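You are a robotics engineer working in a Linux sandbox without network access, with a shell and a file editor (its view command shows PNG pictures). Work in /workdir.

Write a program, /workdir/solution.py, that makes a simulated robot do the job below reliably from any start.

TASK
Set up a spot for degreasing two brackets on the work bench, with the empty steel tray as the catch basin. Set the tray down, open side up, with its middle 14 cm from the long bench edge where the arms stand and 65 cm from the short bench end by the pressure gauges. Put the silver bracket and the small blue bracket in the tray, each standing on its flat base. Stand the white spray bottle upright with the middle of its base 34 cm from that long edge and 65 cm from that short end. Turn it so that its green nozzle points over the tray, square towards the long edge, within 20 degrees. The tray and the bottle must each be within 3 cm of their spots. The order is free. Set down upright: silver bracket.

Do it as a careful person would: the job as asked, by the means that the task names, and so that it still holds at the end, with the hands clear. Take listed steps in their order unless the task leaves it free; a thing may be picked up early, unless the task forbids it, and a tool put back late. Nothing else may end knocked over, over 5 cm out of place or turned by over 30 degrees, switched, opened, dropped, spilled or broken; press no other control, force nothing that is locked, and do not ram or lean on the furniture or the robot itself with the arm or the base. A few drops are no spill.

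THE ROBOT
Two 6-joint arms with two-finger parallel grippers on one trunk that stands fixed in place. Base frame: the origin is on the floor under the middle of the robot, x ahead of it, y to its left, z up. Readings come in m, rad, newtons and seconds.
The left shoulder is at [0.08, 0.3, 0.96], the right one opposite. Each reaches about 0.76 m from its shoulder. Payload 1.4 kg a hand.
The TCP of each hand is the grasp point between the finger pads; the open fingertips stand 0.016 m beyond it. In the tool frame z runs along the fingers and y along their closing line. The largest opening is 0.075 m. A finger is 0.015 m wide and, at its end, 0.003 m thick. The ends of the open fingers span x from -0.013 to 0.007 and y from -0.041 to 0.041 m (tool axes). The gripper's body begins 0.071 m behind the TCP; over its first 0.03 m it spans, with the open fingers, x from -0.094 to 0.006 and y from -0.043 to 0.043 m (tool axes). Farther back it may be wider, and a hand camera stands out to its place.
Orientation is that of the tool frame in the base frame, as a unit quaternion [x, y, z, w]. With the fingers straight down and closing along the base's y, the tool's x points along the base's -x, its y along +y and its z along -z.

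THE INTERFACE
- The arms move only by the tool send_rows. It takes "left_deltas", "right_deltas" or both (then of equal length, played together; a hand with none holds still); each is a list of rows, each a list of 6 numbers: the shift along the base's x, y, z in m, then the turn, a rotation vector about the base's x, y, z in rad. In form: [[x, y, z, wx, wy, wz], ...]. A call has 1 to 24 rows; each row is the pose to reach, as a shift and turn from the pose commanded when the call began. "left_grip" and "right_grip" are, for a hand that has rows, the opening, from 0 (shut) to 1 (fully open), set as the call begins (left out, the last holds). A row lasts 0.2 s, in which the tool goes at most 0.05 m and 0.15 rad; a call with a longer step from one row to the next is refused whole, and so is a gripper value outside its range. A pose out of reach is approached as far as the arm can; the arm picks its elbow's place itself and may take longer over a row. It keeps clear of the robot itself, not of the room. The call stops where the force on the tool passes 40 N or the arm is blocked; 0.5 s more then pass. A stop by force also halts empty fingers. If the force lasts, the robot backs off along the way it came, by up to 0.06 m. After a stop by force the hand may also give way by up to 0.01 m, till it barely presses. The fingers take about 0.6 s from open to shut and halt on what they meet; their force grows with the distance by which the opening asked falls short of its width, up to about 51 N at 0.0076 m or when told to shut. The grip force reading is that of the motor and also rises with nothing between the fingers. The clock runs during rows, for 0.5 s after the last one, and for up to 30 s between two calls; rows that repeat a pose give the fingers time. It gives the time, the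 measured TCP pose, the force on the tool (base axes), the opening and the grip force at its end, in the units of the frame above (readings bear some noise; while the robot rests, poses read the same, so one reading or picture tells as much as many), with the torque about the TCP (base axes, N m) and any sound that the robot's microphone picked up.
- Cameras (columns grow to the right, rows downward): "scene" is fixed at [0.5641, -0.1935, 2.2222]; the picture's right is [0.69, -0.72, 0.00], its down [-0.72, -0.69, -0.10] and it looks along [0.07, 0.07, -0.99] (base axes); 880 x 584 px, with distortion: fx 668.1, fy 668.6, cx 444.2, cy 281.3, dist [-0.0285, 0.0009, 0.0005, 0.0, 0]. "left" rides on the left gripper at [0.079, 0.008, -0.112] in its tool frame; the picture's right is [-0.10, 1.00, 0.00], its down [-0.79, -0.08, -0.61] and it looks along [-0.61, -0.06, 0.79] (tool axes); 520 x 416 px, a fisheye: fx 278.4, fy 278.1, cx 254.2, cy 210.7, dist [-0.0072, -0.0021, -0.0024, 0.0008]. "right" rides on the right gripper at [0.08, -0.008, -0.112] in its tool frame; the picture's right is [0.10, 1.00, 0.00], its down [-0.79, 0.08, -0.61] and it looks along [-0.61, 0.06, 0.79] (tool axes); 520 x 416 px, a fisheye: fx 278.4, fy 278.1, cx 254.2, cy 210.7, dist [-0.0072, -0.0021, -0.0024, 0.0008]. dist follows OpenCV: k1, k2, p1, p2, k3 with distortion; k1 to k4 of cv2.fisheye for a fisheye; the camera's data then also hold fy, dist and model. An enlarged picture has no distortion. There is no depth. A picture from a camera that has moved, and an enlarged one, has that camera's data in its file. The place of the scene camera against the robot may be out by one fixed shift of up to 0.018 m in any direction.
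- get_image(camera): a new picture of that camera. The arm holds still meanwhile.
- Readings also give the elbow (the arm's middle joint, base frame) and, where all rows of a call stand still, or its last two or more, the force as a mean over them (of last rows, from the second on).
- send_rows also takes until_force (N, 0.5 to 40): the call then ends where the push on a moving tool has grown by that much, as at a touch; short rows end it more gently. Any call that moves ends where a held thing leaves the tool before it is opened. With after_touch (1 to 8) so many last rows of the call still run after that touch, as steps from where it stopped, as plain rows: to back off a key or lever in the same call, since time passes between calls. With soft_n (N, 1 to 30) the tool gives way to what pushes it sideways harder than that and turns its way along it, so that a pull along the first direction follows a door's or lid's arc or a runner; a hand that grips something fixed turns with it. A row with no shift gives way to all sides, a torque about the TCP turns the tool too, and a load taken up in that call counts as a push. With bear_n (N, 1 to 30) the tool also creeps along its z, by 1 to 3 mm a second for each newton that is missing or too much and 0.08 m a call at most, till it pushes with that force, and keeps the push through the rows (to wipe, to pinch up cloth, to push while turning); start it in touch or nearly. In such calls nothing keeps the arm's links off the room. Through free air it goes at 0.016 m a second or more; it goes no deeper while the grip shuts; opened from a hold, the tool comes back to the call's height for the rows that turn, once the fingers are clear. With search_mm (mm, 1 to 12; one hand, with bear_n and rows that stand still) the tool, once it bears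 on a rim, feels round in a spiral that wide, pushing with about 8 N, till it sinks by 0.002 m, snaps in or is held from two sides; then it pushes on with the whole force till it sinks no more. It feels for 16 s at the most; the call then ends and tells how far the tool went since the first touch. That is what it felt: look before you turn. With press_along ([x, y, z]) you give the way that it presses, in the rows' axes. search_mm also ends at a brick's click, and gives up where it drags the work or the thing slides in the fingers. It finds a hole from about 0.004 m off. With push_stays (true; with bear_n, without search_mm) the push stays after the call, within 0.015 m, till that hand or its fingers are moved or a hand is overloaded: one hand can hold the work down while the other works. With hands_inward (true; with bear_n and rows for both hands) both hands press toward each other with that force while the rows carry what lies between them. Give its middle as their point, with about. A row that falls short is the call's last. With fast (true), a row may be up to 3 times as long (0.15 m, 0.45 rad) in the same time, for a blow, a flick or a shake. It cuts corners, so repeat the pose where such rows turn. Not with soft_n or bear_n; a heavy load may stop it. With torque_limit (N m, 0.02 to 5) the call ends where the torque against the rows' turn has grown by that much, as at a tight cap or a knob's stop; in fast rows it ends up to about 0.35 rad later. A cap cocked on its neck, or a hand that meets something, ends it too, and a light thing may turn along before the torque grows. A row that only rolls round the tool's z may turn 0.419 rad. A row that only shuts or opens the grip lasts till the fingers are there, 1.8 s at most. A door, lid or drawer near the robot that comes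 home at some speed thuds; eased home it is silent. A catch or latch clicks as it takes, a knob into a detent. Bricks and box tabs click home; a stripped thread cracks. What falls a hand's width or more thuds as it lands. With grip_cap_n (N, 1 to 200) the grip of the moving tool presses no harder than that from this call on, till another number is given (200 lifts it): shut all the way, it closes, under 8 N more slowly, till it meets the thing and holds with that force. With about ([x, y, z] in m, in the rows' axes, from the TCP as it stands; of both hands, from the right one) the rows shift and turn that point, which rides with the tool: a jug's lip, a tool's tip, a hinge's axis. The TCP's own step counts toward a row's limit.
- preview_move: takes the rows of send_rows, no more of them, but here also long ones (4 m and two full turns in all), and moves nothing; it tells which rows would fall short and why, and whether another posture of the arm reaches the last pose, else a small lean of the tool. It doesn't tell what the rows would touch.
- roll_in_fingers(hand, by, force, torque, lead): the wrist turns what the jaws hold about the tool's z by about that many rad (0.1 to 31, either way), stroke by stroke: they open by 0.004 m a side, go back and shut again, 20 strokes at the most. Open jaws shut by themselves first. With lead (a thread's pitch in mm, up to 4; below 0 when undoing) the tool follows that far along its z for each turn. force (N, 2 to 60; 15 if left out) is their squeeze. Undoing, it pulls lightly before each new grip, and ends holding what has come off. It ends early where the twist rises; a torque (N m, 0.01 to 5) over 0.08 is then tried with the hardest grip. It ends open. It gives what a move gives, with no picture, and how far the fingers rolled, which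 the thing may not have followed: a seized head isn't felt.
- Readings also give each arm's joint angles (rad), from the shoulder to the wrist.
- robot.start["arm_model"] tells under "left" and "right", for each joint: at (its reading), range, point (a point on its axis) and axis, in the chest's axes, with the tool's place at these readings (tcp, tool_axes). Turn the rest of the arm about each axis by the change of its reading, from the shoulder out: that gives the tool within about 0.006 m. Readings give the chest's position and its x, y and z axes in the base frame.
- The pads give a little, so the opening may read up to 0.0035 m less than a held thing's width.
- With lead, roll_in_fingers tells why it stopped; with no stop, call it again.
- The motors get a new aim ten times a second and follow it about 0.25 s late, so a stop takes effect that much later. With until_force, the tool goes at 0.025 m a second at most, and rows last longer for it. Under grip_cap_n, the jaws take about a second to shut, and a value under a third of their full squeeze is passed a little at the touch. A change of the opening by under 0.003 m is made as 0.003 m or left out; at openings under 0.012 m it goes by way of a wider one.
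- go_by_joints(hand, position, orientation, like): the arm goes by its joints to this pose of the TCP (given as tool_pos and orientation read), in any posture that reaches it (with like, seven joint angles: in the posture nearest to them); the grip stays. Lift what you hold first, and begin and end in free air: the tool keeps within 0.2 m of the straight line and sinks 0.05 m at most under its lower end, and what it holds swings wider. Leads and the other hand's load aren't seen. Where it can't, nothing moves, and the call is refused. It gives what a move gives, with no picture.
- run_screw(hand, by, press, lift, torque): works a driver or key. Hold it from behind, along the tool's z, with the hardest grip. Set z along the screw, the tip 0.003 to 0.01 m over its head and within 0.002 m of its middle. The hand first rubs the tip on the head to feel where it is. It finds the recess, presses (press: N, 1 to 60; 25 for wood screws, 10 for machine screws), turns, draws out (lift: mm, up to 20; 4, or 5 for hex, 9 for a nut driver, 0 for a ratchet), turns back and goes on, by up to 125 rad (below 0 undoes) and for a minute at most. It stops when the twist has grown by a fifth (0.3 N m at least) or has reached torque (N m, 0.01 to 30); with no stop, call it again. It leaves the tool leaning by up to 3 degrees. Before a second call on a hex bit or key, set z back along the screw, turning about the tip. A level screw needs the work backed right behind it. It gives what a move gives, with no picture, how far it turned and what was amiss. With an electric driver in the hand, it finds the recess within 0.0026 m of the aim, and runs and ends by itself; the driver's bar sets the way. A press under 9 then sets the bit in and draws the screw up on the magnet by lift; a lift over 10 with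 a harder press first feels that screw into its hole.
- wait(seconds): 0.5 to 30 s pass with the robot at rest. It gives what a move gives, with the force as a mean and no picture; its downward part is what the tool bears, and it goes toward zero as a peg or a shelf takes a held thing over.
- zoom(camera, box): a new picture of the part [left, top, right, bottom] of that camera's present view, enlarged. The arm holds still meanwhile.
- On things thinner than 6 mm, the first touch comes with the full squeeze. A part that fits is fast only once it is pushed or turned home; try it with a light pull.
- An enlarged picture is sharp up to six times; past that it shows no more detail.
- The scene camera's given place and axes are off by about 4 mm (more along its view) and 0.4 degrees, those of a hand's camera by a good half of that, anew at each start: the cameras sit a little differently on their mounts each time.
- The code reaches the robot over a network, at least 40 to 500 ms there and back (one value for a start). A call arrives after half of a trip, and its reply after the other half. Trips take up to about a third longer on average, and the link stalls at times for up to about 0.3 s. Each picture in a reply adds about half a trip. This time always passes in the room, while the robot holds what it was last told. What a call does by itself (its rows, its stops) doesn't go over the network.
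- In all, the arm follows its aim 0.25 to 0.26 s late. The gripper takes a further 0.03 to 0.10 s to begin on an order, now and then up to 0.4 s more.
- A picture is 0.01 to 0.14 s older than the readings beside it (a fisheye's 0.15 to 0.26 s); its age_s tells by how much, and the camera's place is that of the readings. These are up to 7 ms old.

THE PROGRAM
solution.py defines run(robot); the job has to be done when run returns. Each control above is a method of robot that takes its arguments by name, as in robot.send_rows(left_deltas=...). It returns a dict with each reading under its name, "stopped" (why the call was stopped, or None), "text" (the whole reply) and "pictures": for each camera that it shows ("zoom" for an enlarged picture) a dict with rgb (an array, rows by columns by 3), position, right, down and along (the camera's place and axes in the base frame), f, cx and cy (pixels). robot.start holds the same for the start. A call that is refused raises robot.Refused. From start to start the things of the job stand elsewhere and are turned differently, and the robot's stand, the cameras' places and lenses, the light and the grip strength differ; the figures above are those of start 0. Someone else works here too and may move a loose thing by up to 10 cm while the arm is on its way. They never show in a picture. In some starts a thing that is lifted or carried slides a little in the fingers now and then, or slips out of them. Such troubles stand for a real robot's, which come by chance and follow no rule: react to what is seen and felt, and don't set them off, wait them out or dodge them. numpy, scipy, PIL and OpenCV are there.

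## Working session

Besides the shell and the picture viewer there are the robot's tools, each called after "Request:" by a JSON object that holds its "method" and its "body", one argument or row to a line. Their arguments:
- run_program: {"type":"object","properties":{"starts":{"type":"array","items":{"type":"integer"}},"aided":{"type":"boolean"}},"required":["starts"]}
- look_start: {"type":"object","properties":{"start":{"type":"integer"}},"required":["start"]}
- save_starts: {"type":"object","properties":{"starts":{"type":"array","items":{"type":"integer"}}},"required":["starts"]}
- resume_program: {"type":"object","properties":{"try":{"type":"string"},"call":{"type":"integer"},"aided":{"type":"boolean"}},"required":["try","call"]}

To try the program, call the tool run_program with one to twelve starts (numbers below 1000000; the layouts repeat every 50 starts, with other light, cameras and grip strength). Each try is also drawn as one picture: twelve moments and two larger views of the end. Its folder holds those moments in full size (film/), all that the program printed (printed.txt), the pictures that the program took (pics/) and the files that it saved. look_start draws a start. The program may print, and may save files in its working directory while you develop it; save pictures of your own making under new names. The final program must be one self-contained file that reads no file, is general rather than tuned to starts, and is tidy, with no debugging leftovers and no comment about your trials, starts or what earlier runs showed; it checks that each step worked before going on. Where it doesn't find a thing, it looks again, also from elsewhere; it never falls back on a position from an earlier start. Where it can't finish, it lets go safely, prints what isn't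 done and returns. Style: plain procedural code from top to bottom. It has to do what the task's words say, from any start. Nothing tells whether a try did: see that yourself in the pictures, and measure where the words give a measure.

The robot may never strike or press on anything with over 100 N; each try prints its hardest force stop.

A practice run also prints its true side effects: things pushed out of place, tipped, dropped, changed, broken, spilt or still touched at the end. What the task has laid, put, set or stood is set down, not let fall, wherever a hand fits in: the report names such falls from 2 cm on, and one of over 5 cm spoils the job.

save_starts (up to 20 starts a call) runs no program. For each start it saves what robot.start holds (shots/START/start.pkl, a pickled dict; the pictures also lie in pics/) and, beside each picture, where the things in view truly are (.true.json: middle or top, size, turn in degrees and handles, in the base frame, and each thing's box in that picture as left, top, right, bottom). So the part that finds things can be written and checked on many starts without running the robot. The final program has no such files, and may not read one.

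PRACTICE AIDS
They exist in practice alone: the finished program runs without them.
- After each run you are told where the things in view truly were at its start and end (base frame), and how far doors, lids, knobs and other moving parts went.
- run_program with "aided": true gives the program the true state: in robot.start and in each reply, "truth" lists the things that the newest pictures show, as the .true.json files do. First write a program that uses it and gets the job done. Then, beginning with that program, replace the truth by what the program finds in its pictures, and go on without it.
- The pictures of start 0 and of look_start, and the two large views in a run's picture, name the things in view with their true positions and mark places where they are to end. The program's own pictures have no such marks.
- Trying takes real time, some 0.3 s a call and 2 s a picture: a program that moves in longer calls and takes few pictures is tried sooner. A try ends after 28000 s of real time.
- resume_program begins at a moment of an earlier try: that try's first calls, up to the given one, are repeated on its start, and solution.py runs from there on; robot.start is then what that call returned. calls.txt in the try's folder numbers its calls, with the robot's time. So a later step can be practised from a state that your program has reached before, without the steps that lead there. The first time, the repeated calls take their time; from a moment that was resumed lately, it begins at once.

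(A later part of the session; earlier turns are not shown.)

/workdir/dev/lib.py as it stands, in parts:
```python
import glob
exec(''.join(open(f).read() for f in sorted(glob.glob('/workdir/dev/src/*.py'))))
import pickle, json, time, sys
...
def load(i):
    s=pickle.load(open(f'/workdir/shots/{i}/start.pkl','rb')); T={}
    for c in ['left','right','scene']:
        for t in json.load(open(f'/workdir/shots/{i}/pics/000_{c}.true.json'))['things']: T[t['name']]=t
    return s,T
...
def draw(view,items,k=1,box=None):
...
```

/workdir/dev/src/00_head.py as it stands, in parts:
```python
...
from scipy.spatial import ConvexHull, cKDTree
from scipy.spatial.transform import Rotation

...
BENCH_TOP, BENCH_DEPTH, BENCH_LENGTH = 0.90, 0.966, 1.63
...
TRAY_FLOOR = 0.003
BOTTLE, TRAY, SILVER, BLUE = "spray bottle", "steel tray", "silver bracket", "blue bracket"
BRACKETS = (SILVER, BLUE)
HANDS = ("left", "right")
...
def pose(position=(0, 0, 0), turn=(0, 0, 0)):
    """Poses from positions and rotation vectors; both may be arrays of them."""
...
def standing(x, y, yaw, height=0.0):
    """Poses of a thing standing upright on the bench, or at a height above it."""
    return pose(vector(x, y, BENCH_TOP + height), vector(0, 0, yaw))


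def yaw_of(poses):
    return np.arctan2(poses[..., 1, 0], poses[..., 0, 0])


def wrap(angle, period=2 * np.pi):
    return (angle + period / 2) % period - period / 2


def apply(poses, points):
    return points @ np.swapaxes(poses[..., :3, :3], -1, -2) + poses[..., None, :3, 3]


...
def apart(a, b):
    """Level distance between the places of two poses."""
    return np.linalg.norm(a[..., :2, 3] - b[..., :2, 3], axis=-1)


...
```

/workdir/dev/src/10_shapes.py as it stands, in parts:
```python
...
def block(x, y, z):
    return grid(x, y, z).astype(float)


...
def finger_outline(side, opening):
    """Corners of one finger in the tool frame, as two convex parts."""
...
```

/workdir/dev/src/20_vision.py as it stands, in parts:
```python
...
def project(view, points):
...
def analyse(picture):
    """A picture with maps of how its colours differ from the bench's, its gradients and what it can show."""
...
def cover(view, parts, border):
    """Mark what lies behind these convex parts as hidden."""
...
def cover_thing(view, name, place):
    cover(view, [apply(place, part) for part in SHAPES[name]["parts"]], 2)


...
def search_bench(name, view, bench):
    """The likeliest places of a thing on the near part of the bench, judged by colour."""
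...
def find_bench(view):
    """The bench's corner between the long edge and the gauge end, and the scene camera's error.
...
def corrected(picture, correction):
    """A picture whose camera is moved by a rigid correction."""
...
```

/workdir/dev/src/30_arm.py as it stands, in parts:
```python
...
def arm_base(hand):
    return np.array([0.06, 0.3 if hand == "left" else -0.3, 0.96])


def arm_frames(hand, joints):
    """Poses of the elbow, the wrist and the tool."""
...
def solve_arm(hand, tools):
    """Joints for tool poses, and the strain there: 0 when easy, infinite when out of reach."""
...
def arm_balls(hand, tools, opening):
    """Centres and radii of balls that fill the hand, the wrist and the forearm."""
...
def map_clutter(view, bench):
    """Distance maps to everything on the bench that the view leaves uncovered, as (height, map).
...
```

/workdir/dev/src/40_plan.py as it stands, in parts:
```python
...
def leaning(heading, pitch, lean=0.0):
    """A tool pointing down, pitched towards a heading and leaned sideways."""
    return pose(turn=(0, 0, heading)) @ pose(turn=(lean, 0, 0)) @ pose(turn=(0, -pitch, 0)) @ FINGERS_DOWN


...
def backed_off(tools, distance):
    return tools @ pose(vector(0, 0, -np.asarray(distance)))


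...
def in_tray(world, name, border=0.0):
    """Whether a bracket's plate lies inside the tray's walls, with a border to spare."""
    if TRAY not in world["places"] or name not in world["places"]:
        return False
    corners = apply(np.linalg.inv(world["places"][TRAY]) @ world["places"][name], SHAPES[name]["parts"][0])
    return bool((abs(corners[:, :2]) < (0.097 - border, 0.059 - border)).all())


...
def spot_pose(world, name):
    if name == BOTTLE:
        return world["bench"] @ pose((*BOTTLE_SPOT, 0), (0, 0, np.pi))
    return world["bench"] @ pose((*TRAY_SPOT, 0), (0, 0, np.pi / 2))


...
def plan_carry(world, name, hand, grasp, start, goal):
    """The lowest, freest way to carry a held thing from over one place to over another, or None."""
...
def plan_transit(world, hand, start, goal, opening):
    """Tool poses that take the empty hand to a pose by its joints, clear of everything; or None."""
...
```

```bash
cd /workdir/dev; cat > src/50_move.py <<'E'
# ---------------------------------------------------------------- moving

PARK = {hand: pose(arm_base(hand), (0, 0, heading)) @ pose((0.22, 0, 0.14)) @ leaning(0, np.radians(45))
        for hand, heading in zip(HANDS, (0.55, -0.55))}
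FULL_OPENING = 0.075
BRISK, CAREFUL, SLOW = (0.04, 0.11), (0.02, 0.08), (0.012, 0.05)  # shift and turn per row


def tool_pose(world, hand):
    reading = world["reading"]
    return pose(reading[hand + "_tool_pos"], Rotation.from_quat(reading[hand + "_orientation"]).as_rotvec())


def grip_width(world, hand):
    return world["reading"][hand + "_gripper_width"]


def send(world, hand, rows, opening=None, **options):
    """Play rows with one hand. Returns why the call was stopped, or None."""
    options[hand + "_deltas"] = np.asarray(rows, float).tolist()
    if opening is not None:
        options[hand + "_grip"] = float(np.clip(opening / FULL_OPENING, 0, 1))
    world["reading"] = world["robot"].send_rows(**options)
    return world["reading"]["stopped"]


def follow(world, hand, path, pace, opening=None):
    """Take the tool from where it is through a list of poses. Returns why it was stopped, or None."""
    poses = np.array([tool_pose(world, hand), *path])
    turns = Rotation.from_matrix(poses[:, :3, :3])
    lengths = np.maximum(np.linalg.norm(np.diff(poses[:, :3, 3], axis=0), axis=1) / pace[0],
                         (turns[1:] * turns[:-1].inv()).magnitude() / pace[1])
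    marks = np.r_[0, np.cumsum(lengths + 1e-6)]
    start, turn, done = poses[0, :3, 3], turns[0], 0.0
    for goal in np.linspace(0, marks[-1], int(marks[-1] / 20) + 2)[1:]:
        speeds = np.r_[0.35, 0.7, np.ones(max(int(goal - done) - 1, 0)), 0.7, 0.35]
        times = np.minimum(done + (goal - done) * np.cumsum(speeds) / speeds.sum(), marks[-1])
        positions = np.stack([np.interp(times, marks, poses[:, axis, 3]) for axis in range(3)], -1)
        rotations = Slerp(marks, turns)(times)
        stopped = send(world, hand, np.c_[positions - start, (rotations * turn.inv()).as_rotvec()], opening)
        if stopped:
            return stopped
        start, turn, done = positions[-1], rotations[-1], goal
    return None


def settle(world, hand, goal, pace=SLOW):
    """Go straight to a pose and make up for the give of the joints."""
    stopped = follow(world, hand, [goal], pace)
    if not stopped and 0.002 < np.linalg.norm(goal[:3, 3] - tool_pose(world, hand)[:3, 3]) < 0.02:
        stopped = follow(world, hand, [goal], pace)
    return stopped


def set_opening(world, hand, opening):
    return send(world, hand, np.zeros((4, 6)), opening)


def go_to(world, hand, goal, opening):
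    """Take the empty hand to a pose through free air. Returns what went wrong, or None."""
    path = plan_transit(world, hand, tool_pose(world, hand), goal, opening)
    if path is None:
        return "there is no free way for the arm"
    return follow(world, hand, path[1:], BRISK, opening)


def park(world, hand):
    """Take a hand off the bench and out of the scene camera's sight."""
    for _ in range(4):
        tool = tool_pose(world, hand)
        if np.linalg.norm(tool[:3, 3] - PARK[hand][:3, 3]) < 0.03 or not go_to(world, hand, PARK[hand], grip_width(world, hand)):
            return
        follow(world, hand, [pose((-0.015, 0, 0.05)) @ tool_pose(world, hand)], CAREFUL)


def raise_and_park(world, hand):
    """The first move, made before anything is known: up above the bench top, then back."""
    tool = tool_pose(world, hand)
    lifted = pose((0, 0, max(BENCH_TOP + 0.11 - tool[2, 3], 0))) @ tool
    ends = solve_arm(hand, np.array([lifted, PARK[hand]]))[0]
    follow(world, hand, arm_frames(hand, np.linspace(ends[0], ends[1], 12))[2], BRISK)


E
cat > src/60_look.py <<'E'
# ---------------------------------------------------------------- looking

FROM_HAND = np.array([0.03, 0.03, 0.006, 0.05, 0.05, 0.5])
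SURE, PLAUSIBLE = 0.62, 0.45


def cover_arms(world, view):
    for hand in HANDS:
        centres, radii = arm_balls(hand, tool_pose(world, hand), grip_width(world, hand))
        sizes = radii * view["f"] / np.linalg.norm(centres - view["position"], axis=1)
        for (u, v), size in zip(project(view, centres), sizes):
            cv2.circle(view["open"], (int(u), int(v)), int(1.2 * size) + 3, 0, -1)


def scene_view(world, picture):
    view = analyse(corrected(picture, world["correction"]))
    cover_arms(world, view)
    return view


def hand_view(world, hand):
    view = analyse(world["robot"].get_image(camera=hand)["pictures"][hand])
    fingers = [part for side in (-1, 1) for part in finger_outline(side, grip_width(world, hand))]
    cover(view, [apply(tool_pose(world, hand), part) for part in fingers], 3)
    return view


def cover_others(world, view, name):
    """Cover the things that may stand in front of a thing."""
    for other, place in world["places"].items():
        if other != name and other != TRAY:
            cover_thing(view, other, place)


def zoom_in(world, view, name, guess):
    """An enlarged picture of the scene around a guess."""
    reach = SHAPES[name]["radius"] + 0.05
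    corners = project(view, guess[:3, 3] + block((-reach, reach), (0,), (0, SHAPES[name]["height"])))
    middle = (corners.min(0) + corners.max(0)) / 2
    size = np.array(view["open"].shape[::-1])
    half = min(max(np.linalg.norm(corners - middle, axis=1).max(), 40), size[1] / 2)
    middle = np.clip(middle, half, size - half)
    box = np.r_[middle - half, middle + half].round().astype(int).tolist()
    return scene_view(world, world["robot"].zoom(camera="scene", box=box)["pictures"]["zoom"])


def resting(world, name, place):
    """A thing's place made upright, on the bench or on the tray's floor."""
    level = standing(place[0, 3], place[1, 3], yaw_of(place))
    if name in BRACKETS and in_tray(dict(world, places={**world["places"], name: level}), name, -0.01):
        level[2, 3] += TRAY_FLOOR
    return level


def find_from_above(world, view, name, expected):
    """Check the likely places of a thing in enlarged pictures. Returns its place or None."""
    best, best_quality = None, PLAUSIBLE
    tried = []
    for guess in ([] if expected is None else [expected]) + search_bench(name, view, world["bench"])[:6]:
        if any(apart(guess, other) < 0.015 for other in tried) or len(tried) > 4:
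            continue
        tried.append(guess)
        guess = resting(world, name, guess)
        close = zoom_in(world, view, name, guess)
        cover_others(world, close, name)
        place, quality = search_near(name, close, guess, 0.03, np.pi if name in BRACKETS else 0.45, guess[:3, 3], ON_BENCH)
        if quality > best_quality:
            best, best_quality = resting(world, name, place), quality
        if quality > SURE:
            break
    return best


def survey(world):
    """Find the things and everything else on the bench in the scene camera's pictures."""
    view = scene_view(world, world["robot"].get_image(camera="scene")["pictures"]["scene"])
    expected, world["places"] = world["places"], {}
    for name in (BOTTLE, TRAY, BLUE, SILVER):
        place = find_from_above(world, view, name, expected.get(name))
        if place is not None:
            world["places"][name] = place
            if name != TRAY:
                cover_thing(view, name, place)
    for name, place in world["places"].items():
        cover(view, [apply(place, part) for part in SHAPES[name]["parts"]], 4)
    world["clutter"] = map_clutter(view, world["bench"])


def locate_bench(world):
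    """Find the bench in the scene camera's picture. Returns whether that worked."""
    for _ in range(3):
        found = find_bench(scene_view(world, world["robot"].get_image(camera="scene")["pictures"]["scene"]))
        if found:
            world["bench"], world["correction"], world["end_seen"] = found
            return True
    return False


def shift_world(world, shift):
    """Move all that the scene camera has seen, so that it agrees with what a hand camera sees."""
    move = pose((shift[0], shift[1], 0))
    world["correction"] = move @ world["correction"]
    world["places"] = {name: move @ place for name, place in world["places"].items()}
    world["bench"] = move @ world["bench"]


def sight(world, hand, name, guess, radius, held=None):
    """Look for a thing with a hand camera. Its place comes with the error of the hand's reading."""
    view = hand_view(world, hand)
    tool = tool_pose(world, hand)
    if held:
        cover_thing(view, held[0], tool @ np.linalg.inv(held[1]))
    place, quality = search_near(name, view, guess, radius, 0.3, tool[:3, 3], FROM_HAND)
    return place if quality > PLAUSIBLE else None


E
cat > src/70_job.py <<'E'
# ---------------------------------------------------------------- picking up and setting down

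HELD_WIDTHS = {BOTTLE: (0.019, 0.036), TRAY: (0.0003, 0.012), SILVER: (0.021, 0.036), BLUE: (0.021, 0.036)}


def goal_anchor(world, name):
    return world["places"][TRAY] if name in BRACKETS and TRAY in world["places"] else spot_pose(world, name)


def pick_up(world, plan):
    """Home in on a thing and shut the fingers on it. Returns what went wrong, or None."""
    name, hand, grasp = plan["name"], plan["hand"], plan["grasp"]
    place = world["places"][name]
    stand_offs = STAND_OFFS[name]
    trouble = go_to(world, hand, backed_off(place @ grasp, stand_offs[0]), plan["opening"])
    if trouble:
        return trouble
    seen = sight(world, hand, name, place, 0.045)
    if seen is None:
        return "the hand camera doesn't see it"
    before = world["sightings"].get(name)
    world["sightings"][name] = seen
    if apart(seen, place) > 0.02 and (before is None or apart(seen, before) > 0.01):
        return "it isn't where the scene camera saw it"
    shift_world(world, seen[:3, 3] - place[:3, 3])
    for stand_off, next_off in zip(stand_offs, stand_offs[1:]):
        trouble = follow(world, hand, [backed_off(seen @ grasp, distance) for distance in (stand_off, next_off)], CAREFUL)
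        if trouble:
            return trouble
        place, seen = seen, sight(world, hand, name, seen, 0.015)
        if seen is None or apart(seen, place) > 0.015:
            return "it has moved"
    trouble = follow(world, hand, [backed_off(seen @ grasp, stand_offs[-1] - 0.005)], SLOW) or settle(world, hand, seen @ grasp)
    if trouble:
        return trouble
    if np.linalg.norm((seen @ grasp - tool_pose(world, hand))[:3, 3]) > 0.012:
        return "the hand doesn't get there"
    set_opening(world, hand, 0)
    if not HELD_WIDTHS[name][0] < grip_width(world, hand) < HELD_WIDTHS[name][1]:
        return "the fingers missed it"
    world["places"][name] = resting(world, name, seen)
    return None


def carry(world, plan):
    """Carry the held thing to its target and set it down by touch. Returns what went wrong, or None."""
    name, hand = plan["name"], plan["hand"]
    start = world["places"][name]
    grasp = np.linalg.inv(start) @ tool_pose(world, hand)
    target = goal_anchor(world, name) @ plan["offset"]
    path = plan_carry(world, name, hand, grasp, start, target)[0]
    if path is None:
        path = pose(start[:3, 3] * (1, 1, 0) - plan["path"][0, :3, 3] * (1, 1, 0)) @ plan["path"]
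    trouble = follow(world, hand, path[:1] @ grasp, SLOW) or follow(world, hand, path[1:] @ grasp, CAREFUL)
    world["places"][name] = resting(world, name, tool_pose(world, hand) @ np.linalg.inv(grasp))
    if trouble:
        return trouble
    if name in BRACKETS and plan["final"]:
        tray = sight(world, hand, TRAY, world["places"][TRAY], 0.03, (name, grasp))
        if tray is not None:
            target = resting(world, TRAY, tray) @ plan["offset"]
    above = pose((0, 0, path[-1, 2, 3] - target[2, 3])) @ target
    trouble = follow(world, hand, [above @ grasp, pose((0, 0, 0.012)) @ target @ grasp], SLOW)
    world["places"][name] = target
    return trouble or lower(world, hand, (target @ grasp)[2, 3])


def lower(world, hand, height):
    """Lower the held thing until it touches, which is expected at about this height of the tool."""
    drop = tool_pose(world, hand)[2, 3] - height + 0.012
    count = int(np.clip(drop / 0.004, 2, 24))
    send(world, hand, np.c_[np.zeros((count, 2)), -drop * np.linspace(1 / count, 1, count), np.zeros((count, 3))], until_force=6)
    return None


def let_go(world, plan):
    """Open the fingers, back off the way the hand came and park it."""
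    name, hand = plan["name"], plan["hand"]
    if grip_width(world, hand) < RELEASE_OPENINGS[name] - 0.008:
        set_opening(world, hand, RELEASE_OPENINGS[name])
    tool = tool_pose(world, hand)
    if name in world["places"] and apart(tool, world["places"][name]) < SHAPES[name]["radius"] + 0.05:
        follow(world, hand, [backed_off(tool, STAND_OFFS[name][0])], CAREFUL)
    park(world, hand)


# ---------------------------------------------------------------- the job

def is_done(world, name):
    if name not in world["places"]:
        return False
    if name in BRACKETS:
        return in_tray(world, name)
    place, spot = world["places"][name], spot_pose(world, name)
    limit = 0.018 if world["moves"][name] < 4 else 0.026
    return apart(place, spot) < limit + 0.006 * (name == BOTTLE) and (name == TRAY or abs(wrap(yaw_of(place) - yaw_of(spot))) < np.radians(14))


def run(robot):
    world = {"robot": robot, "reading": robot.start, "correction": np.eye(4), "places": {}, "sightings": {},
             "moves": dict.fromkeys(SHAPES, 0)}
    for hand in HANDS:
        raise_and_park(world, hand)
    if not locate_bench(world):
        print("Nothing is done: the bench wasn't found.")
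        return
    failures = []
    for cycle in range(MOST_CYCLES + 1):
        survey(world)
        undone = [name for name in SHAPES if not is_done(world, name)]
        if not undone or cycle == MOST_CYCLES:
            break
        plan = plan_next(world, undone, failures, world["moves"])
        if plan is None:
            break
        plan["offset"] = np.linalg.inv(goal_anchor(world, plan["name"])) @ plan["target"]
        trouble = pick_up(world, plan) or carry(world, plan)
        let_go(world, plan)
        if trouble:
            print(f"The {plan['name']} wasn't set down as planned: {trouble}.")
            failures.append(plan)
        else:
            world["moves"][plan["name"]] += 1
    print("Not done: " + ", ".join(undone) + "." if undone else "The job is done.")


MOST_CYCLES = 12
E
sed -i 's/import Rotation$/import Rotation, Slerp/' src/00_head.py
cat > hooks.py <<'E'


# ======================= DEV HOOKS =======================
import pickle as _pk, time as _tm, traceback as _tb
np.set_printoptions(precision=3, suppress=True, linewidth=200)
_TN = {BOTTLE: 'spray bottle', TRAY: 'steel parts tray', SILVER: 'plain bracket', BLUE: 'small blue bracket'}
_L = {'calls': [], 'fits': [], 'n': 0, 'truth': {}, 'surveys': []}
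def _true(n):
    t = _L['truth'].get(_TN[n])
    if t is None: return None
    c = t['centre']; a = np.radians(t.get('yaw', 0))
    if n == BOTTLE: return standing(c[0]+.003*np.cos(a), c[1]+.003*np.sin(a), a+np.pi, c[2]-1.035)
    return standing(c[0], c[1], a, c[2]-.9-SHAPES[n]['height']/2)
def _err(n, p):
    t = _true(n)
    if t is None: return ''
    return f"err {((p-t)[:3,3]*1000).round().astype(int)} {np.degrees(wrap(yaw_of(p)-yaw_of(t),SHAPES[n]['period'])):.0f}deg"
class _Proxy:
    def __init__(s, r):
        s._r = r; s.start = r.start; s.Refused = r.Refused
        for t in r.start.get('truth') or []: _L['truth'][t['name']] = t
    def __getattr__(s, k):
        f = getattr(s._r, k)
        def g(**kw):
            r = f(**kw); _L['n'] += 1
            for t in r.get('truth') or []: _L['truth'][t['name']] = t
            _L['calls'].append((k, kw, {a: b for a, b in r.items() if a != 'pictures'}))
            if k == 'send_rows':
                h = 'left' if 'left_deltas' in kw else 'right'; d = np.array(kw[h+'_deltas'])
                oor = [a for a in r if 'reach' in a]
                if _VERBOSE or r['stopped'] or oor:
                    print(f"      #{_L['n']} t{r['time_s']} {h[0]} n{len(d)} d{d[-1,:3]*1000} -> {np.array(r[h+'_tool_pos'])*1000} F{r[h+'_contact_force']} w{r[h+'_gripper_width']} gf{r[h+'_gripper_force']}", r['stopped'] or '', oor or '', [l for l in r['text'].split('\n') if 'sound' in l or 'hear' in l] or '')
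            return r
        return g
_VERBOSE = True
def _pack(view):
    v = {k: view[k] for k in ('position','right','down','along','f','cx','cy','fy','dist','model') if k in view}
    v['jpg'] = cv2.imencode('.png', view['rgb'])[1]; v['openpng'] = cv2.imencode('.png', view['open'])[1]
    return v
_search_near = search_near
def search_near(name, view, guess, *a, **k):
    t0 = _tm.process_time(); r = _search_near(name, view, guess, *a, **k); p, q = r[:2]
    kind = 'hand' if view.get('model') == 'fisheye' else 'zoom'
    _L['fits'].append(dict(n=_L['n'], kind=kind, name=name, view=_pack(view), guess=guess, args=a, kw=k, place=p, q=q, true=_true(name), truth=dict(_L['truth'])))
    print(f"    fit{len(_L['fits'])-1} #{_L['n']} {kind} {name[:6]} q{q:.2f} at {p[:3,3]} d{((p-guess)[:3,3]*1000).round().astype(int)} tilt{np.degrees(p[:2,2]).round(1)} {_err(name,p)} {_tm.process_time()-t0:.1f}s")
    return r
_plan_next = plan_next
def plan_next(world, undone, *a):
    t0 = _tm.process_time(); p = _plan_next(world, undone, *a)
    _L['surveys'].append({k: v for k, v in world.items() if k != 'robot' and k != 'reading'} | {'places': dict(world['places']), 'moves': dict(world['moves']), 'undone': undone})
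    if p is None: print('PLAN none', undone)
    else:
        G = p['grasp']
        print(f"PLAN #{_L['n']} {p['name']} {p['hand']} {'FIN' if p['final'] else 'rel'} c{p['cost']:.1f} pitch{-np.degrees(np.arctan2(G[2,0],-G[2,2])):.0f} g{GRASPS[p['name']]['costs'][p['index']]:.1f} to {p['target'][:2,3]} {np.degrees(yaw_of(p['target'])):.0f} h{(p['path'][:,2,3].max()-.9)*1000:.0f} {_tm.process_time()-t0:.1f}s")
    return p
def _trace(fn):
    f = globals()[fn]
    def g(*a, **k):
        if _VERBOSE: print('  ', fn, f"#{_L['n']}")
        return f(*a, **k)
    globals()[fn] = g
for _f in ('pick_up', 'carry', 'lower', 'let_go', 'survey'): _trace(_f)
_run = run
def run(robot):
    try: _run(_Proxy(robot))
    except Exception: print(_tb.format_exc())
    finally: _pk.dump(_L, open('log.pkl', 'wb'))
E
cat > build.py <<'E'
import glob,sys
s='\n\n\n'.join(open(f).read().strip('\n') for f in sorted(glob.glob('/workdir/dev/src/*.py')))+'\n'
if 'dev' in sys.argv: s+=open('/workdir/dev/hooks.py').read()
if 'quiet' in sys.argv: s=s.replace('_VERBOSE = True','_VERBOSE = False')
compile(s,'s','exec'); open('/workdir/solution.py','w').write(s); print(s.count('\n'),'lines')
E
python build.py dev; python - <<'E'
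import sys; sys.path.insert(0,'.')
from lib import *
for h in HANDS:
    print(solve_arm(h,PARK[h])); c,r=arm_balls(h,PARK[h],.075); print((c[:,0]+r).max())
E
```

```text
1283 lines
(array([ 0.55 , -0.632,  1.67 ,  1.078, -0.   ,  0.   ]), array(0.))
0.28999647437195086
(array([-0.55 , -0.632,  1.67 ,  1.078,  0.   , -0.   ]), array(0.))
0.28999647437195086
```

Request:
{"method": "run_program", "body": {
  "starts": [3],
  "aided": true
}}

```text
start 3: the program ran to its end; ended at 187 s after 105 calls; force stops 0; side effects: none; picture: runs/006_start3/film.png
truly, at the start (base frame, m): steel parts tray middle [0.577, 0.246, 0.911], turned -90.0 degrees; work bench front top [0.46, 0.02, 0.9], turned -90.0 degrees; plain bracket middle [0.392, 0.263, 0.919], turned 31.0 degrees; parts tray top [0.577, 0.246, 0.903], turned -90.0 degrees; small blue bracket middle [0.405, 0.183, 0.919], turned 7.0 degrees; spray bottle middle [0.44, 0.041, 1.035], turned 50.0 degrees; work bench top [0.85, -0.33, 0.9], turned -90.0 degrees; spray bottle trigger middle [0.417, 0.013, 1.125], turned to -0.0 degrees (shut 0.0, open 20.0); hose offcut middle [0.566, 0.58, 0.905], turned -90.0 degrees; sponge middle [0.64, -0.6, 0.916]
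truly, at the end (base frame, m): steel parts tray middle [0.476, -0.141, 0.911], turned -92.0 degrees; work bench front top [0.46, 0.02, 0.9], turned -90.0 degrees; plain bracket middle [0.483, -0.184, 0.923], turned -35.0 degrees; parts tray top [0.476, -0.141, 0.903], turned -92.0 degrees; small blue bracket middle [0.482, -0.115, 0.923], turned 0.0 degrees; spray bottle middle [0.677, -0.142, 1.035], turned 1.0 degrees; work bench top [0.85, -0.33, 0.9], turned -90.0 degrees; hose offcut middle [0.566, 0.58, 0.905], turned -90.0 degrees
truly, parts that move: spray bottle trigger turns from 0 (shut) to 20 (open) degrees: -0 at the start, -0 to -0 on the way, -0 at the end; air vent button slides from 0 (shut) to 3 (open) mm: -0 at the start, -0 to -0 on the way, -0 at the end; air start button slides from 0 (shut) to 3 (open) mm: -0 at the start, -0 to -0 on the way, -0 at the end; lift platen slides from 0 (shut) to 100 (open) mm: 100 at the start, 100 to 100 on the way, 100 at the end; pusher slides from 0 (shut) to 112 (open) mm: 0 at the start, 0 to 0 on the way, 0 at the end
987] -> [435.5 242.9 931.6] F[-5.6, 0.7, -0.7] w0.0675 gf0.1   
      #85 t153.0 l n4 d[3.767 0.308 0.213] -> [438.8 244.2 931.9] F[-3.5, 0.5, -0.4] w0.0675 gf0.0   
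      #86 t154.8 l n4 d[0. 0. 0.] -> [440.6 243.9 933.4] F[-0.7, 0.7, 0.7] w0.0278 gf58.1   
   carry #86
      #87 t156.6 l n4 d[-0. -0. 16.] -> [438.3 245.3 939.9] F[-0.1, 0.2, -4.2] w0.0278 gf58.2   
      #88 t160.3 l n15 d[  21.697 -240.253    9.5  ] -> [461.4   6.7 956.1] F[-3.2, 3.0, -1.5] w0.0278 gf58.3   
      #89 t164.1 l n15 d[  16.523 -194.593    0.   ] -> [ 481.7 -186.4  963.6] F[-3.5, 5.4, -0.3] w0.0278 gf57.7   
    fit33 #90 hand steel  q0.35 at [ 0.511 -0.161  0.899] d[ 31 -12  -1] tilt[-3.3  0.8] err [ 35 -20  -1] 17deg 0.3s
      #91 t166.4 l n4 d[ -5.181  -3.147 -15.2  ] -> [ 476.3 -191.5  949.2] F[-2.1, 2.3, 1.2] w0.0278 gf58.2   
   lower #91
      #92 t167.5 l n6 d[  0.    0.  -24.8] -> [ 475.8 -191.5  946.4] F[-6.1, 8.4, -3.0] w0.0278 gf57.9 stopped in row 2 (left hand): the force on the tool changed by as much as was asked; the commanded pose now lies on the row's line, as far along as the tool got  
   let_go #92
      #93 t169.2 l n4 d[0. 0. 0.] -> [ 476.1 -192.6  948. ] F[-2.3, 2.1, -0.2] w0.0459 gf0.0   
      #94 t171.4 l n7 d[-59.955  43.77   50.888] -> [ 417.1 -150.8  990.7] F[4.3, -5.2, 0.1] w0.0459 gf0.0   
      #95 t176.1 l n20 d[-169.545  565.791  109.3  ] -> [ 246.8  418.2 1110.2] F[2.7, -1.5, 3.5] w0.0459 gf0.1   
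   survey #95
    fit34 #97 zoom spray  q0.57 at [ 0.682 -0.148  0.9  ] d[0 0 0] tilt[ 0. -0.] err [ 2 -7  0] 1deg 0.6s
    fit35 #98 zoom spray  q0.29 at [ 0.468 -0.216  0.9  ] d[21 -3  0] tilt[0. 0.] err [-212  -74    0] -17deg 0.4s
    fit36 #99 zoom steel  q0.81 at [ 0.481 -0.149  0.9  ] d[0 0 0] tilt[ 0. -0.] err [ 5 -8  0] -0deg 0.5s
    fit37 #100 zoom blue b q0.83 at [ 0.486 -0.123  0.903] d[0 0 0] tilt[0. 0.] err [ 4 -8 -1] 0deg 0.5s
    fit38 #101 zoom silver q0.46 at [ 0.487 -0.192  0.903] d[8 1 0] tilt[-0. -0.] err [ 4 -8 -1] -0deg 0.6s
    fit39 #102 zoom silver q0.50 at [0.766 0.133 0.9  ] d[ 1 -1  0] tilt[-0.  0.] err [283 317  -4] -55deg 0.8s
    fit40 #103 zoom silver q0.42 at [0.68  0.514 0.9  ] d[ 1 -2  0] tilt[ 0. -0.] err [197 698  -4] 35deg 0.6s
    fit41 #104 zoom silver q0.50 at [0.766 0.134 0.9  ] d[-21  20   0] tilt[-0.  0.] err [283 318  -4] -55deg 0.7s
    fit42 #105 zoom silver q0.32 at [0.835 0.205 0.9  ] d[ 1 -7  0] tilt[-0. -0.] err [352 389  -4] -75deg 0.5s
PLAN none ['silver bracket']
Not done: silver bracket.
```

```bash
cd /workdir; cat runs/006_start3/printed.txt | cut -c1-210
```

```text
      #1 t2.9 l n11 d[-58.845 115.291  67.3  ] -> [ 247.3  414.5 1100.7] F[0.9, -0.2, 3.5] w0.0751 gf0.2   
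      #2 t5.8 r n11 d[10.755 48.509 65.5  ] -> [ 245.8 -416.1 1100.3] F[-0.2, -1.7, 3.8] w0.0751 gf0.0   
   survey #3
    fit0 #5 zoom spray  q0.64 at [0.444 0.035 0.9  ] d[ 0 -1  0] tilt[ 0. -0.] err [ 2 -8  0] 1deg 0.9s
    fit1 #6 zoom steel  q0.76 at [0.579 0.238 0.9  ] d[-1  1  0] tilt[-0.  0.] err [ 2 -8  0] 0deg 0.6s
    fit2 #7 zoom blue b q0.81 at [0.407 0.174 0.9  ] d[ 0 -2  0] tilt[-0. -0.] err [ 2 -9  0] 0deg 0.9s
    fit3 #8 zoom silver q0.69 at [0.394 0.254 0.9  ] d[ 0 -1  0] tilt[ 0. -0.] err [ 2 -9  0] 0deg 0.6s
PLAN #8 spray bottle right FIN c0.3 pitch100 g0.0 to [ 0.673 -0.152] -180 h16 0.0s
   pick_up #8
      #9 t18.3 r n18 d[117.748 352.865 -26.006] -> [ 368.6  -64.8 1077.6] F[-0.3, 0.4, 3.0] w0.0751 gf0.2   
    fit4 #10 hand spray  q0.49 at [0.439 0.05  0.911] d[-5 15 11] tilt[-0.2 -2.1] err [-3  7 11] 2deg 0.4s
      #11 t20.9 r n5 d[15.681 39.529 11.559] -> [ 380.   -23.3 1083.6] F[-4.7, -3.0, -0.3] w0.0751 gf0.0   
    fit5 #12 hand spray  q0.54 at [0.435 0.042 0.909] d[-4 -8 -2] tilt[ 1.3 -1. ] err [-7 -1  9] -2deg 0.2s
      #13 t23.4 r n6 d[30.518 29.715 14.15 ] -> [ 409.8    5.  1100. ] F[-2.7, -3.1, -0.8] w0.0751 gf0.1   
    fit6 #14 hand spray  q0.55 at [0.433 0.043 0.909] d[-2  0  0] tilt[ 1.3 -0.7] err [-9 -1  9] -1deg 0.2s
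      #15 t25.6 r n4 d[ 2.648  6.025 -1.407] -> [ 413.3   10.9 1098.5] F[-1.8, -1.5, -3.0] w0.0751 gf0.1   
      #16 t27.4 r n5 d[21.823 26.122  6.007] -> [ 434.8   36.7 1105.4] F[-4.7, -3.5, -2.8] w0.0751 gf0.0   
      #17 t29.3 r n4 d[0. 0. 0.] -> [ 435.    37.6 1105.7] F[-2.2, -2.1, 0.3] w0.0324 gf58.1   
   carry #17
      #18 t30.9 r n4 d[ 0. -0. 16.] -> [ 435.1   38.2 1106.7] F[-0.5, -0.7, -3.4] w0.0324 gf57.9   
      #19 t35.0 r n17 d[ 230.612 -180.526   15.   ] -> [ 663.6 -130.9 1106.1] F[-8.5, -2.9, -4.2] w0.0324 gf57.5   
      #20 t36.6 r n4 d[  2.112 -11.426  11.6  ] -> [ 669.3 -141.5 1106.6] F[-5.6, -2.3, -3.0] w0.0324 gf57.8   
   lower #20
      #21 t38.0 r n3 d[  0.    0.  -12.9] -> [ 668.7 -142.3 1105.8] F[0.6, 0.3, 0.9] w0.0324 gf58.1   
   let_go #21
      #22 t39.9 r n4 d[0. 0. 0.] -> [ 669.8 -147.8 1118.3] F[-0.2, 0.8, -1.5] w0.0751 gf0.0   
      #23 t42.5 r n9 d[-122.159    2.806  -26.35 ] -> [ 550.3 -149.2 1102.1] F[3.9, 1.6, 0.5] w0.0751 gf0.0   
      #24 t46.2 r n15 d[-302.745 -265.791   -2.1  ] -> [ 244.2 -417.2 1101.9] F[1.0, 1.1, 0.0] w0.0751 gf0.0   
   survey #24
    fit7 #26 zoom spray  q0.57 at [ 0.676 -0.133  0.9  ] d[8 5 0] tilt[ 0. -0.] err [-4  9  0] 1deg 0.5s
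    fit8 #27 zoom spray  q0.28 at [0.816 0.139 0.9  ] d[ 15 -26   0] tilt[ 0. -0.] err [136 281   0] -15deg 0.4s
    fit9 #28 zoom spray  q0.29 at [0.707 0.475 0.9  ] d[-2 29  0] tilt[-0. -0.] err [ 27 617   0] -92deg 0.6s
    fit10 #29 zoom steel  q0.75 at [0.574 0.252 0.9  ] d[0 0 0] tilt[-0.  0.] err [-3  6  0] 0deg 0.5s
    fit11 #30 zoom blue b q0.81 at [0.402 0.189 0.9  ] d[0 0 0] tilt[ 0. -0.] err [-3  6  0] 0deg 0.8s
    fit12 #31 zoom silver q0.69 at [0.389 0.268 0.9  ] d[0 0 0] tilt[ 0. -0.] err [-3  5  0] 0deg 1.1s
PLAN #31 steel tray left FIN c2.1 pitch35 g1.6 to [ 0.468 -0.138] 90 h16 0.2s
   pick_up #31
      #32 t57.7 l n10 d[ 273.892  -65.325 -105.951] -> [516.8 353.3 996.2] F[-7.7, 0.2, -3.4] w0.0359 gf0.1   
    fit13 #33 hand steel  q0.63 at [0.586 0.239 0.908] d[ 12 -13   8] tilt[-3.6  0.7] err [ 9 -7  8] 3deg 0.4s
      #34 t60.4 l n6 d[ 32.854 -18.327 -34.922] -> [550.9 333.  959.7] F[-6.7, -0.2, -0.4] w0.0359 gf0.1   
    fit14 #35 hand steel  q0.63 at [0.583 0.243 0.908] d[-3  4  0] tilt[-3.4  1.8] err [ 6 -3  8] 2deg 0.2s
      #36 t62.5 l n4 d[ 1.022  7.635 -3.526] -> [554.4 337.3 961.7] F[0.3, -0.7, 2.2] w0.0359 gf0.0   
      #37 t64.5 l n6 d[ 19.271   3.284 -32.949] -> [571.7 341.1 926.7] F[-4.9, -1.2, 0.4] w0.0359 gf0.0   
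      #38 t66.0 l n4 d[ 1.971 -0.516  2.051] -> [575.2 340.9 927.4] F[-5.0, -1.0, -1.3] w0.0359 gf0.1   
      #39 t67.8 l n4 d[0. 0. 0.] -> [575.  341.4 927.5] F[-4.9, -0.3, -0.8] w0.0027 gf57.9   
   carry #39
      #40 t69.3 l n4 d[ 0.  0. 16.] -> [569.9 342.5 933.5] F[-8.1, -1.1, -3.6] w0.0027 gf58.3   
      #41 t72.7 l n13 d[ -44.151 -196.533   10.   ] -> [525.9 150.  937.3] F[-3.3, 2.0, -3.5] w0.0027 gf58.1   
      #42 t76.0 l n13 d[ -50.151 -199.044    0.   ] -> [478.8 -48.4 946. ] F[-5.0, 6.5, -3.5] w0.0027 gf58.0   
      #43 t77.6 l n4 d[-3.202 -4.677 -6.5  ] -> [476.8 -52.1 943.7] F[1.2, 1.3, 0.2] w0.0027 gf57.6   
   lower #43
      #44 t78.8 l n7 d[  0.    0.  -28.2] -> [475.5 -51.8 939.3] F[-0.6, 1.3, -1.6] w0.0027 gf58.2 stopped in row 2 (left hand): the force on the tool changed by as much as was asked; the commanded pose now lie
   let_go #44
      #45 t80.5 l n4 d[0. 0. 0.] -> [475.6 -51.8 939.4] F[-2.4, 2.9, -1.7] w0.0297 gf0.1   
      #46 t82.7 l n7 d[-52.538   2.02   66.788] -> [425.2 -49.2 999.6] F[-0.9, 4.0, -3.9] w0.0297 gf0.0   
      #47 t86.8 l n17 d[-177.645  464.191  100.4  ] -> [ 247.6  415.1 1112. ] F[0.9, -1.5, 3.2] w0.0297 gf0.0   
   survey #47
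    fit15 #49 zoom spray  q0.57 at [ 0.688 -0.146  0.9  ] d[0 0 0] tilt[ 0. -0.] err [ 8 -4  0] 1deg 0.6s
    fit16 #50 zoom spray  q0.40 at [ 0.464 -0.249  0.9  ] d[ -6 -27   0] tilt[-0. -0.] err [-216 -107    0] 2deg 0.6s
    fit17 #51 zoom spray  q0.39 at [ 0.444 -0.248  0.9  ] d[-10 -38   0] tilt[-0. -0.] err [-236 -106    0] 174deg 0.6s
    fit18 #52 zoom steel  q0.83 at [ 0.487 -0.147  0.9  ] d[6 5 0] tilt[ 0. -0.] err [11 -6  0] -0deg 0.6s
    fit19 #53 zoom blue b q0.81 at [0.414 0.175 0.9  ] d[0 0 0] tilt[-0. -0.] err [ 9 -8  0] 0deg 0.6s
    fit20 #54 zoom silver q0.70 at [0.401 0.255 0.9  ] d[0 0 0] tilt[ 0. -0.] err [ 9 -8  0] 0deg 0.6s
PLAN #54 blue bracket left FIN c1.9 pitch52 g0.4 to [ 0.488 -0.103] -2 h40 2.8s
   pick_up #54
      #55 t101.2 l n11 d[  92.292 -249.581 -132.224] -> [337.6 164.9 979.2] F[-0.8, 2.9, -0.2] w0.0675 gf0.0   
    fit21 #56 hand blue b q0.87 at [0.41  0.171 0.906] d[-4 -5  6] tilt[-2.8  2.8] err [  5 -12   6] 3deg 0.4s
      #57 t103.9 l n6 d[ 30.962   1.615 -22.542] -> [370.9 165.6 959.5] F[-1.1, -0.5, 1.2] w0.0675 gf0.0   
    fit22 #58 hand blue b q0.79 at [0.408 0.173 0.907] d[-2  2  1] tilt[-3.6  3.4] err [  3 -10   7] 3deg 0.2s
      #59 t106.0 l n4 d[-0.766  4.352 -5.079] -> [369.6 170.4 950.6] F[1.7, -2.4, 1.5] w0.0675 gf0.1   
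      #60 t108.0 l n6 d[ 33.119   3.367 -19.063] -> [400.9 174.3 929.3] F[-0.2, -1.3, 0.4] w0.0675 gf0.1   
      #61 t109.5 l n4 d[ 1.819 -0.533  2.237] -> [402.9 173.6 931.9] F[-1.1, 1.6, -0.8] w0.0675 gf0.1   
      #62 t111.5 l n4 d[0. 0. 0.] -> [403.1 173.9 931.4] F[-1.1, 1.4, 0.7] w0.0278 gf57.9   
   carry #62
      #63 t113.2 l n4 d[-0.  0. 16.] -> [400.8 174.8 941.3] F[-0.9, 0.9, -5.6] w0.0275 gf58.1   
      #64 t117.8 l n19 d[  78.488 -280.379    6.1  ] -> [ 479.7 -103.4  953.3] F[-6.3, 9.7, -1.9] w0.0275 gf57.7   
    fit23 #65 hand steel  q0.54 at [ 0.481 -0.169  0.914] d[ -1 -18  14] tilt[-2.3  4.8] err [  5 -28  14] 3deg 0.4s
      #66 t120.3 l n4 d[ -4.809 -20.237  -6.9  ] -> [ 479.8 -124.7  953.7] F[-6.2, 12.0, -1.5] w0.0275 gf57.5   
   lower #66
      #67 t121.6 l n7 d[  0.    0.  -31.3] -> [ 480.5 -125.3  954.7] F[-0.8, 2.2, 0.5] w0.0275 gf58.0 stopped in row 2 (left hand): the force on the tool changed by as much as was asked; the commanded pose now 
   let_go #67
      #68 t123.3 l n4 d[0. 0. 0.] -> [ 479.1 -125.9  956.6] F[-2.7, 5.9, -0.5] w0.0456 gf0.1   
      #69 t125.5 l n7 d[-74.781   3.1    49.983] -> [ 405.2 -126.   998.5] F[1.9, -1.2, 0.4] w0.0456 gf0.0   
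      #70 t130.0 l n19 d[-157.645  540.991  101.5  ] -> [ 249.   419.6 1109.4] F[3.5, -0.8, 3.6] w0.0456 gf0.1   
   survey #70
    fit24 #72 zoom spray  q0.57 at [ 0.684 -0.151  0.9  ] d[0 0 0] tilt[ 0. -0.] err [ 4 -9  0] 1deg 0.5s
    fit25 #73 zoom spray  q0.41 at [ 0.46  -0.253  0.9  ] d[ -6 -28   0] tilt[ 0. -0.] err [-220 -111    0] 2deg 0.4s
    fit26 #74 zoom spray  q0.30 at [ 0.455 -0.25   0.9  ] d[  5 -35   0] tilt[-0. -0.] err [-225 -108    0] -20deg 0.6s
    fit27 #75 zoom steel  q0.81 at [ 0.482 -0.151  0.9  ] d[0 0 0] tilt[ 0. -0.] err [  6 -10   0] -0deg 0.6s
    fit28 #76 zoom blue b q0.83 at [ 0.488 -0.126  0.903] d[8 0 0] tilt[-0.  0.] err [  6 -11  -1] 0deg 0.6s
    fit29 #77 zoom silver q0.26 at [0.426 0.235 0.9  ] d[ 29 -15   0] tilt[ 0. -0.] err [-17 -16   0] 15deg 1.0s
    fit30 #78 zoom silver q0.70 at [0.447 0.239 0.9  ] d[ 0 -2  0] tilt[ 0. -0.] err [  4 -12   0] 0deg 1.0s
PLAN #78 silver bracket left FIN c5.2 pitch52 g0.4 to [ 0.481 -0.195] -32 h56 1.8s
   pick_up #78
      #79 t144.7 l n10 d[ 128.599 -207.659 -129.624] -> [375.4 207.3 981.5] F[-0.7, 1.9, 1.3] w0.0675 gf0.0   
    fit31 #80 hand silver q0.75 at [0.446 0.242 0.906] d[-2  2  6] tilt[-2.7  1.4] err [ 3 -9  6] 4deg 0.2s
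      #81 t147.3 l n6 d[ 31.976  18.921 -24.849] -> [406.  227.1 956. ] F[-1.4, -1.2, 1.7] w0.0675 gf0.0   
    fit32 #82 hand silver q0.71 at [0.445 0.244 0.908] d[-1  2  2] tilt[-4.2  2.3] err [ 2 -7  8] 3deg 0.3s
      #83 t149.5 l n4 d[ 2.65   4.42  -1.251] -> [409.  231.8 948.8] F[1.4, -2.3, 0.1] w0.0675 gf0.2   
      #84 t151.5 l n6 d[ 30.267  11.408 -16.987] -> [435.5 242.9 931.6] F[-5.6, 0.7, -0.7] w0.0675 gf0.1   
      #85 t153.0 l n4 d[3.767 0.308 0.213] -> [438.8 244.2 931.9] F[-3.5, 0.5, -0.4] w0.0675 gf0.0   
      #86 t154.8 l n4 d[0. 0. 0.] -> [440.6 243.9 933.4] F[-0.7, 0.7, 0.7] w0.0278 gf58.1   
   carry #86
      #87 t156.6 l n4 d[-0. -0. 16.] -> [438.3 245.3 939.9] F[-0.1, 0.2, -4.2] w0.0278 gf58.2   
      #88 t160.3 l n15 d[  21.697 -240.253    9.5  ] -> [461.4   6.7 956.1] F[-3.2, 3.0, -1.5] w0.0278 gf58.3   
      #89 t164.1 l n15 d[  16.523 -194.593    0.   ] -> [ 481.7 -186.4  963.6] F[-3.5, 5.4, -0.3] w0.0278 gf57.7   
    fit33 #90 hand steel  q0.35 at [ 0.511 -0.161  0.899] d[ 31 -12  -1] tilt[-3.3  0.8] err [ 35 -20  -1] 17deg 0.3s
      #91 t166.4 l n4 d[ -5.181  -3.147 -15.2  ] -> [ 476.3 -191.5  949.2] F[-2.1, 2.3, 1.2] w0.0278 gf58.2   
   lower #91
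      #92 t167.5 l n6 d[  0.    0.  -24.8] -> [ 475.8 -191.5  946.4] F[-6.1, 8.4, -3.0] w0.0278 gf57.9 stopped in row 2 (left hand): the force on the tool changed by as much as was asked; the commanded pose now
   let_go #92
      #93 t169.2 l n4 d[0. 0. 0.] -> [ 476.1 -192.6  948. ] F[-2.3, 2.1, -0.2] w0.0459 gf0.0   
      #94 t171.4 l n7 d[-59.955  43.77   50.888] -> [ 417.1 -150.8  990.7] F[4.3, -5.2, 0.1] w0.0459 gf0.0   
      #95 t176.1 l n20 d[-169.545  565.791  109.3  ] -> [ 246.8  418.2 1110.2] F[2.7, -1.5, 3.5] w0.0459 gf0.1   
   survey #95
    fit34 #97 zoom spray  q0.57 at [ 0.682 -0.148  0.9  ] d[0 0 0] tilt[ 0. -0.] err [ 2 -7  0] 1deg 0.6s
    fit35 #98 zoom spray  q0.29 at [ 0.468 -0.216  0.9  ] d[21 -3  0] tilt[0. 0.] err [-212  -74    0] -17deg 0.4s
    fit36 #99 zoom steel  q0.81 at [ 0.481 -0.149  0.9  ] d[0 0 0] tilt[ 0. -0.] err [ 5 -8  0] -0deg 0.5s
    fit37 #100 zoom blue b q0.83 at [ 0.486 -0.123  0.903] d[0 0 0] tilt[0. 0.] err [ 4 -8 -1] 0deg 0.5s
    fit38 #101 zoom silver q0.46 at [ 0.487 -0.192  0.903] d[8 1 0] tilt[-0. -0.] err [ 4 -8 -1] -0deg 0.6s
    fit39 #102 zoom silver q0.50 at [0.766 0.133 0.9  ] d[ 1 -1  0] tilt[-0.  0.] err [283 317  -4] -55deg 0.8s
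    fit40 #103 zoom silver q0.42 at [0.68  0.514 0.9  ] d[ 1 -2  0] tilt[ 0. -0.] err [197 698  -4] 35deg 0.6s
    fit41 #104 zoom silver q0.50 at [0.766 0.134 0.9  ] d[-21  20   0] tilt[-0.  0.] err [283 318  -4] -55deg 0.7s
    fit42 #105 zoom silver q0.32 at [0.835 0.205 0.9  ] d[ 1 -7  0] tilt[-0. -0.] err [352 389  -4] -75deg 0.5s
PLAN none ['silver bracket']
Not done: silver bracket.
```

View /workdir/runs/006_start3/film.png

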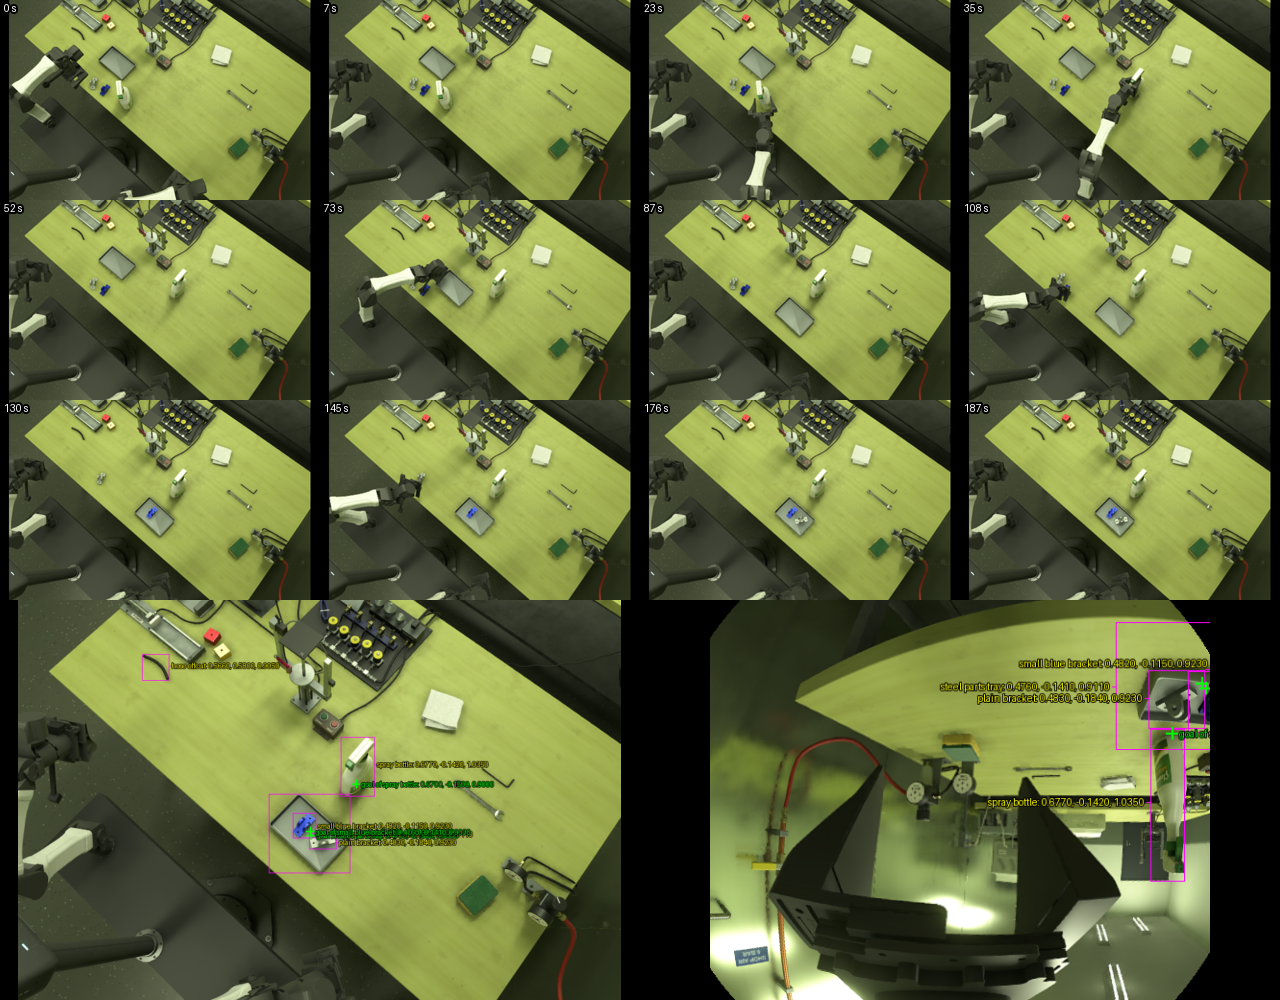

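```bash
cd /workdir/dev; cat >> lib.py <<'E'
def runlog(r):
    d=glob.glob(f'/workdir/runs/{int(r):03d}_*')[0]; return pickle.load(open(d+'/log.pkl','rb'))
def unpack(v):
    v=dict(v); v['rgb']=cv2.imdecode(v['jpg'],1); o=cv2.imdecode(v['openpng'],0); v=analyse(v); v['open']=o; return v
def sheet(ims,cols,W,out='/workdir/dev/a.jpg'):
    ims=[cv2.resize(m,(W,int(m.shape[0]*W/m.shape[1])),interpolation=cv2.INTER_AREA) for m in ims]; rows=[]
    for i in range(0,len(ims),cols):
        r=ims[i:i+cols]; H=max(m.shape[0] for m in r)
        rows.append(np.hstack([cv2.copyMakeBorder(m,0,H-m.shape[0],0,0,0) for m in r]+[np.zeros((H,W,3),np.uint8)]*(cols-len(r))))
    cv2.imwrite(out,np.vstack(rows),[1,92])
E
cat > show.py <<'E'
from lib import *
cols=int(sys.argv[1]); W=int(sys.argv[2]); ims=[]; logs={}
for a in sys.argv[3:]:
    r,ks=a.split(':'); L=logs.setdefault(r,runlog(r))
    for k in ks.split(','):
        f=L['fits'][int(k)]; v=unpack(f['view']); im=draw(v,[(SHAPES[f['name']],f['place'],(0,0,255))],2 if W>560 else 1)
        if f['kind']=='hand': im=im[::-1,::-1].copy()
        cv2.putText(im,f"{r}:{k} {f['name'][:6]} q{f['q']:.2f}",(5,22),0,.7,(255,255,0),2); ims.append(im)
sheet(ims,cols,W)
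E
python show.py 3 520 6:4,5,6,13,14,21,22,23,31,32,33
```

```text
(no output)
```

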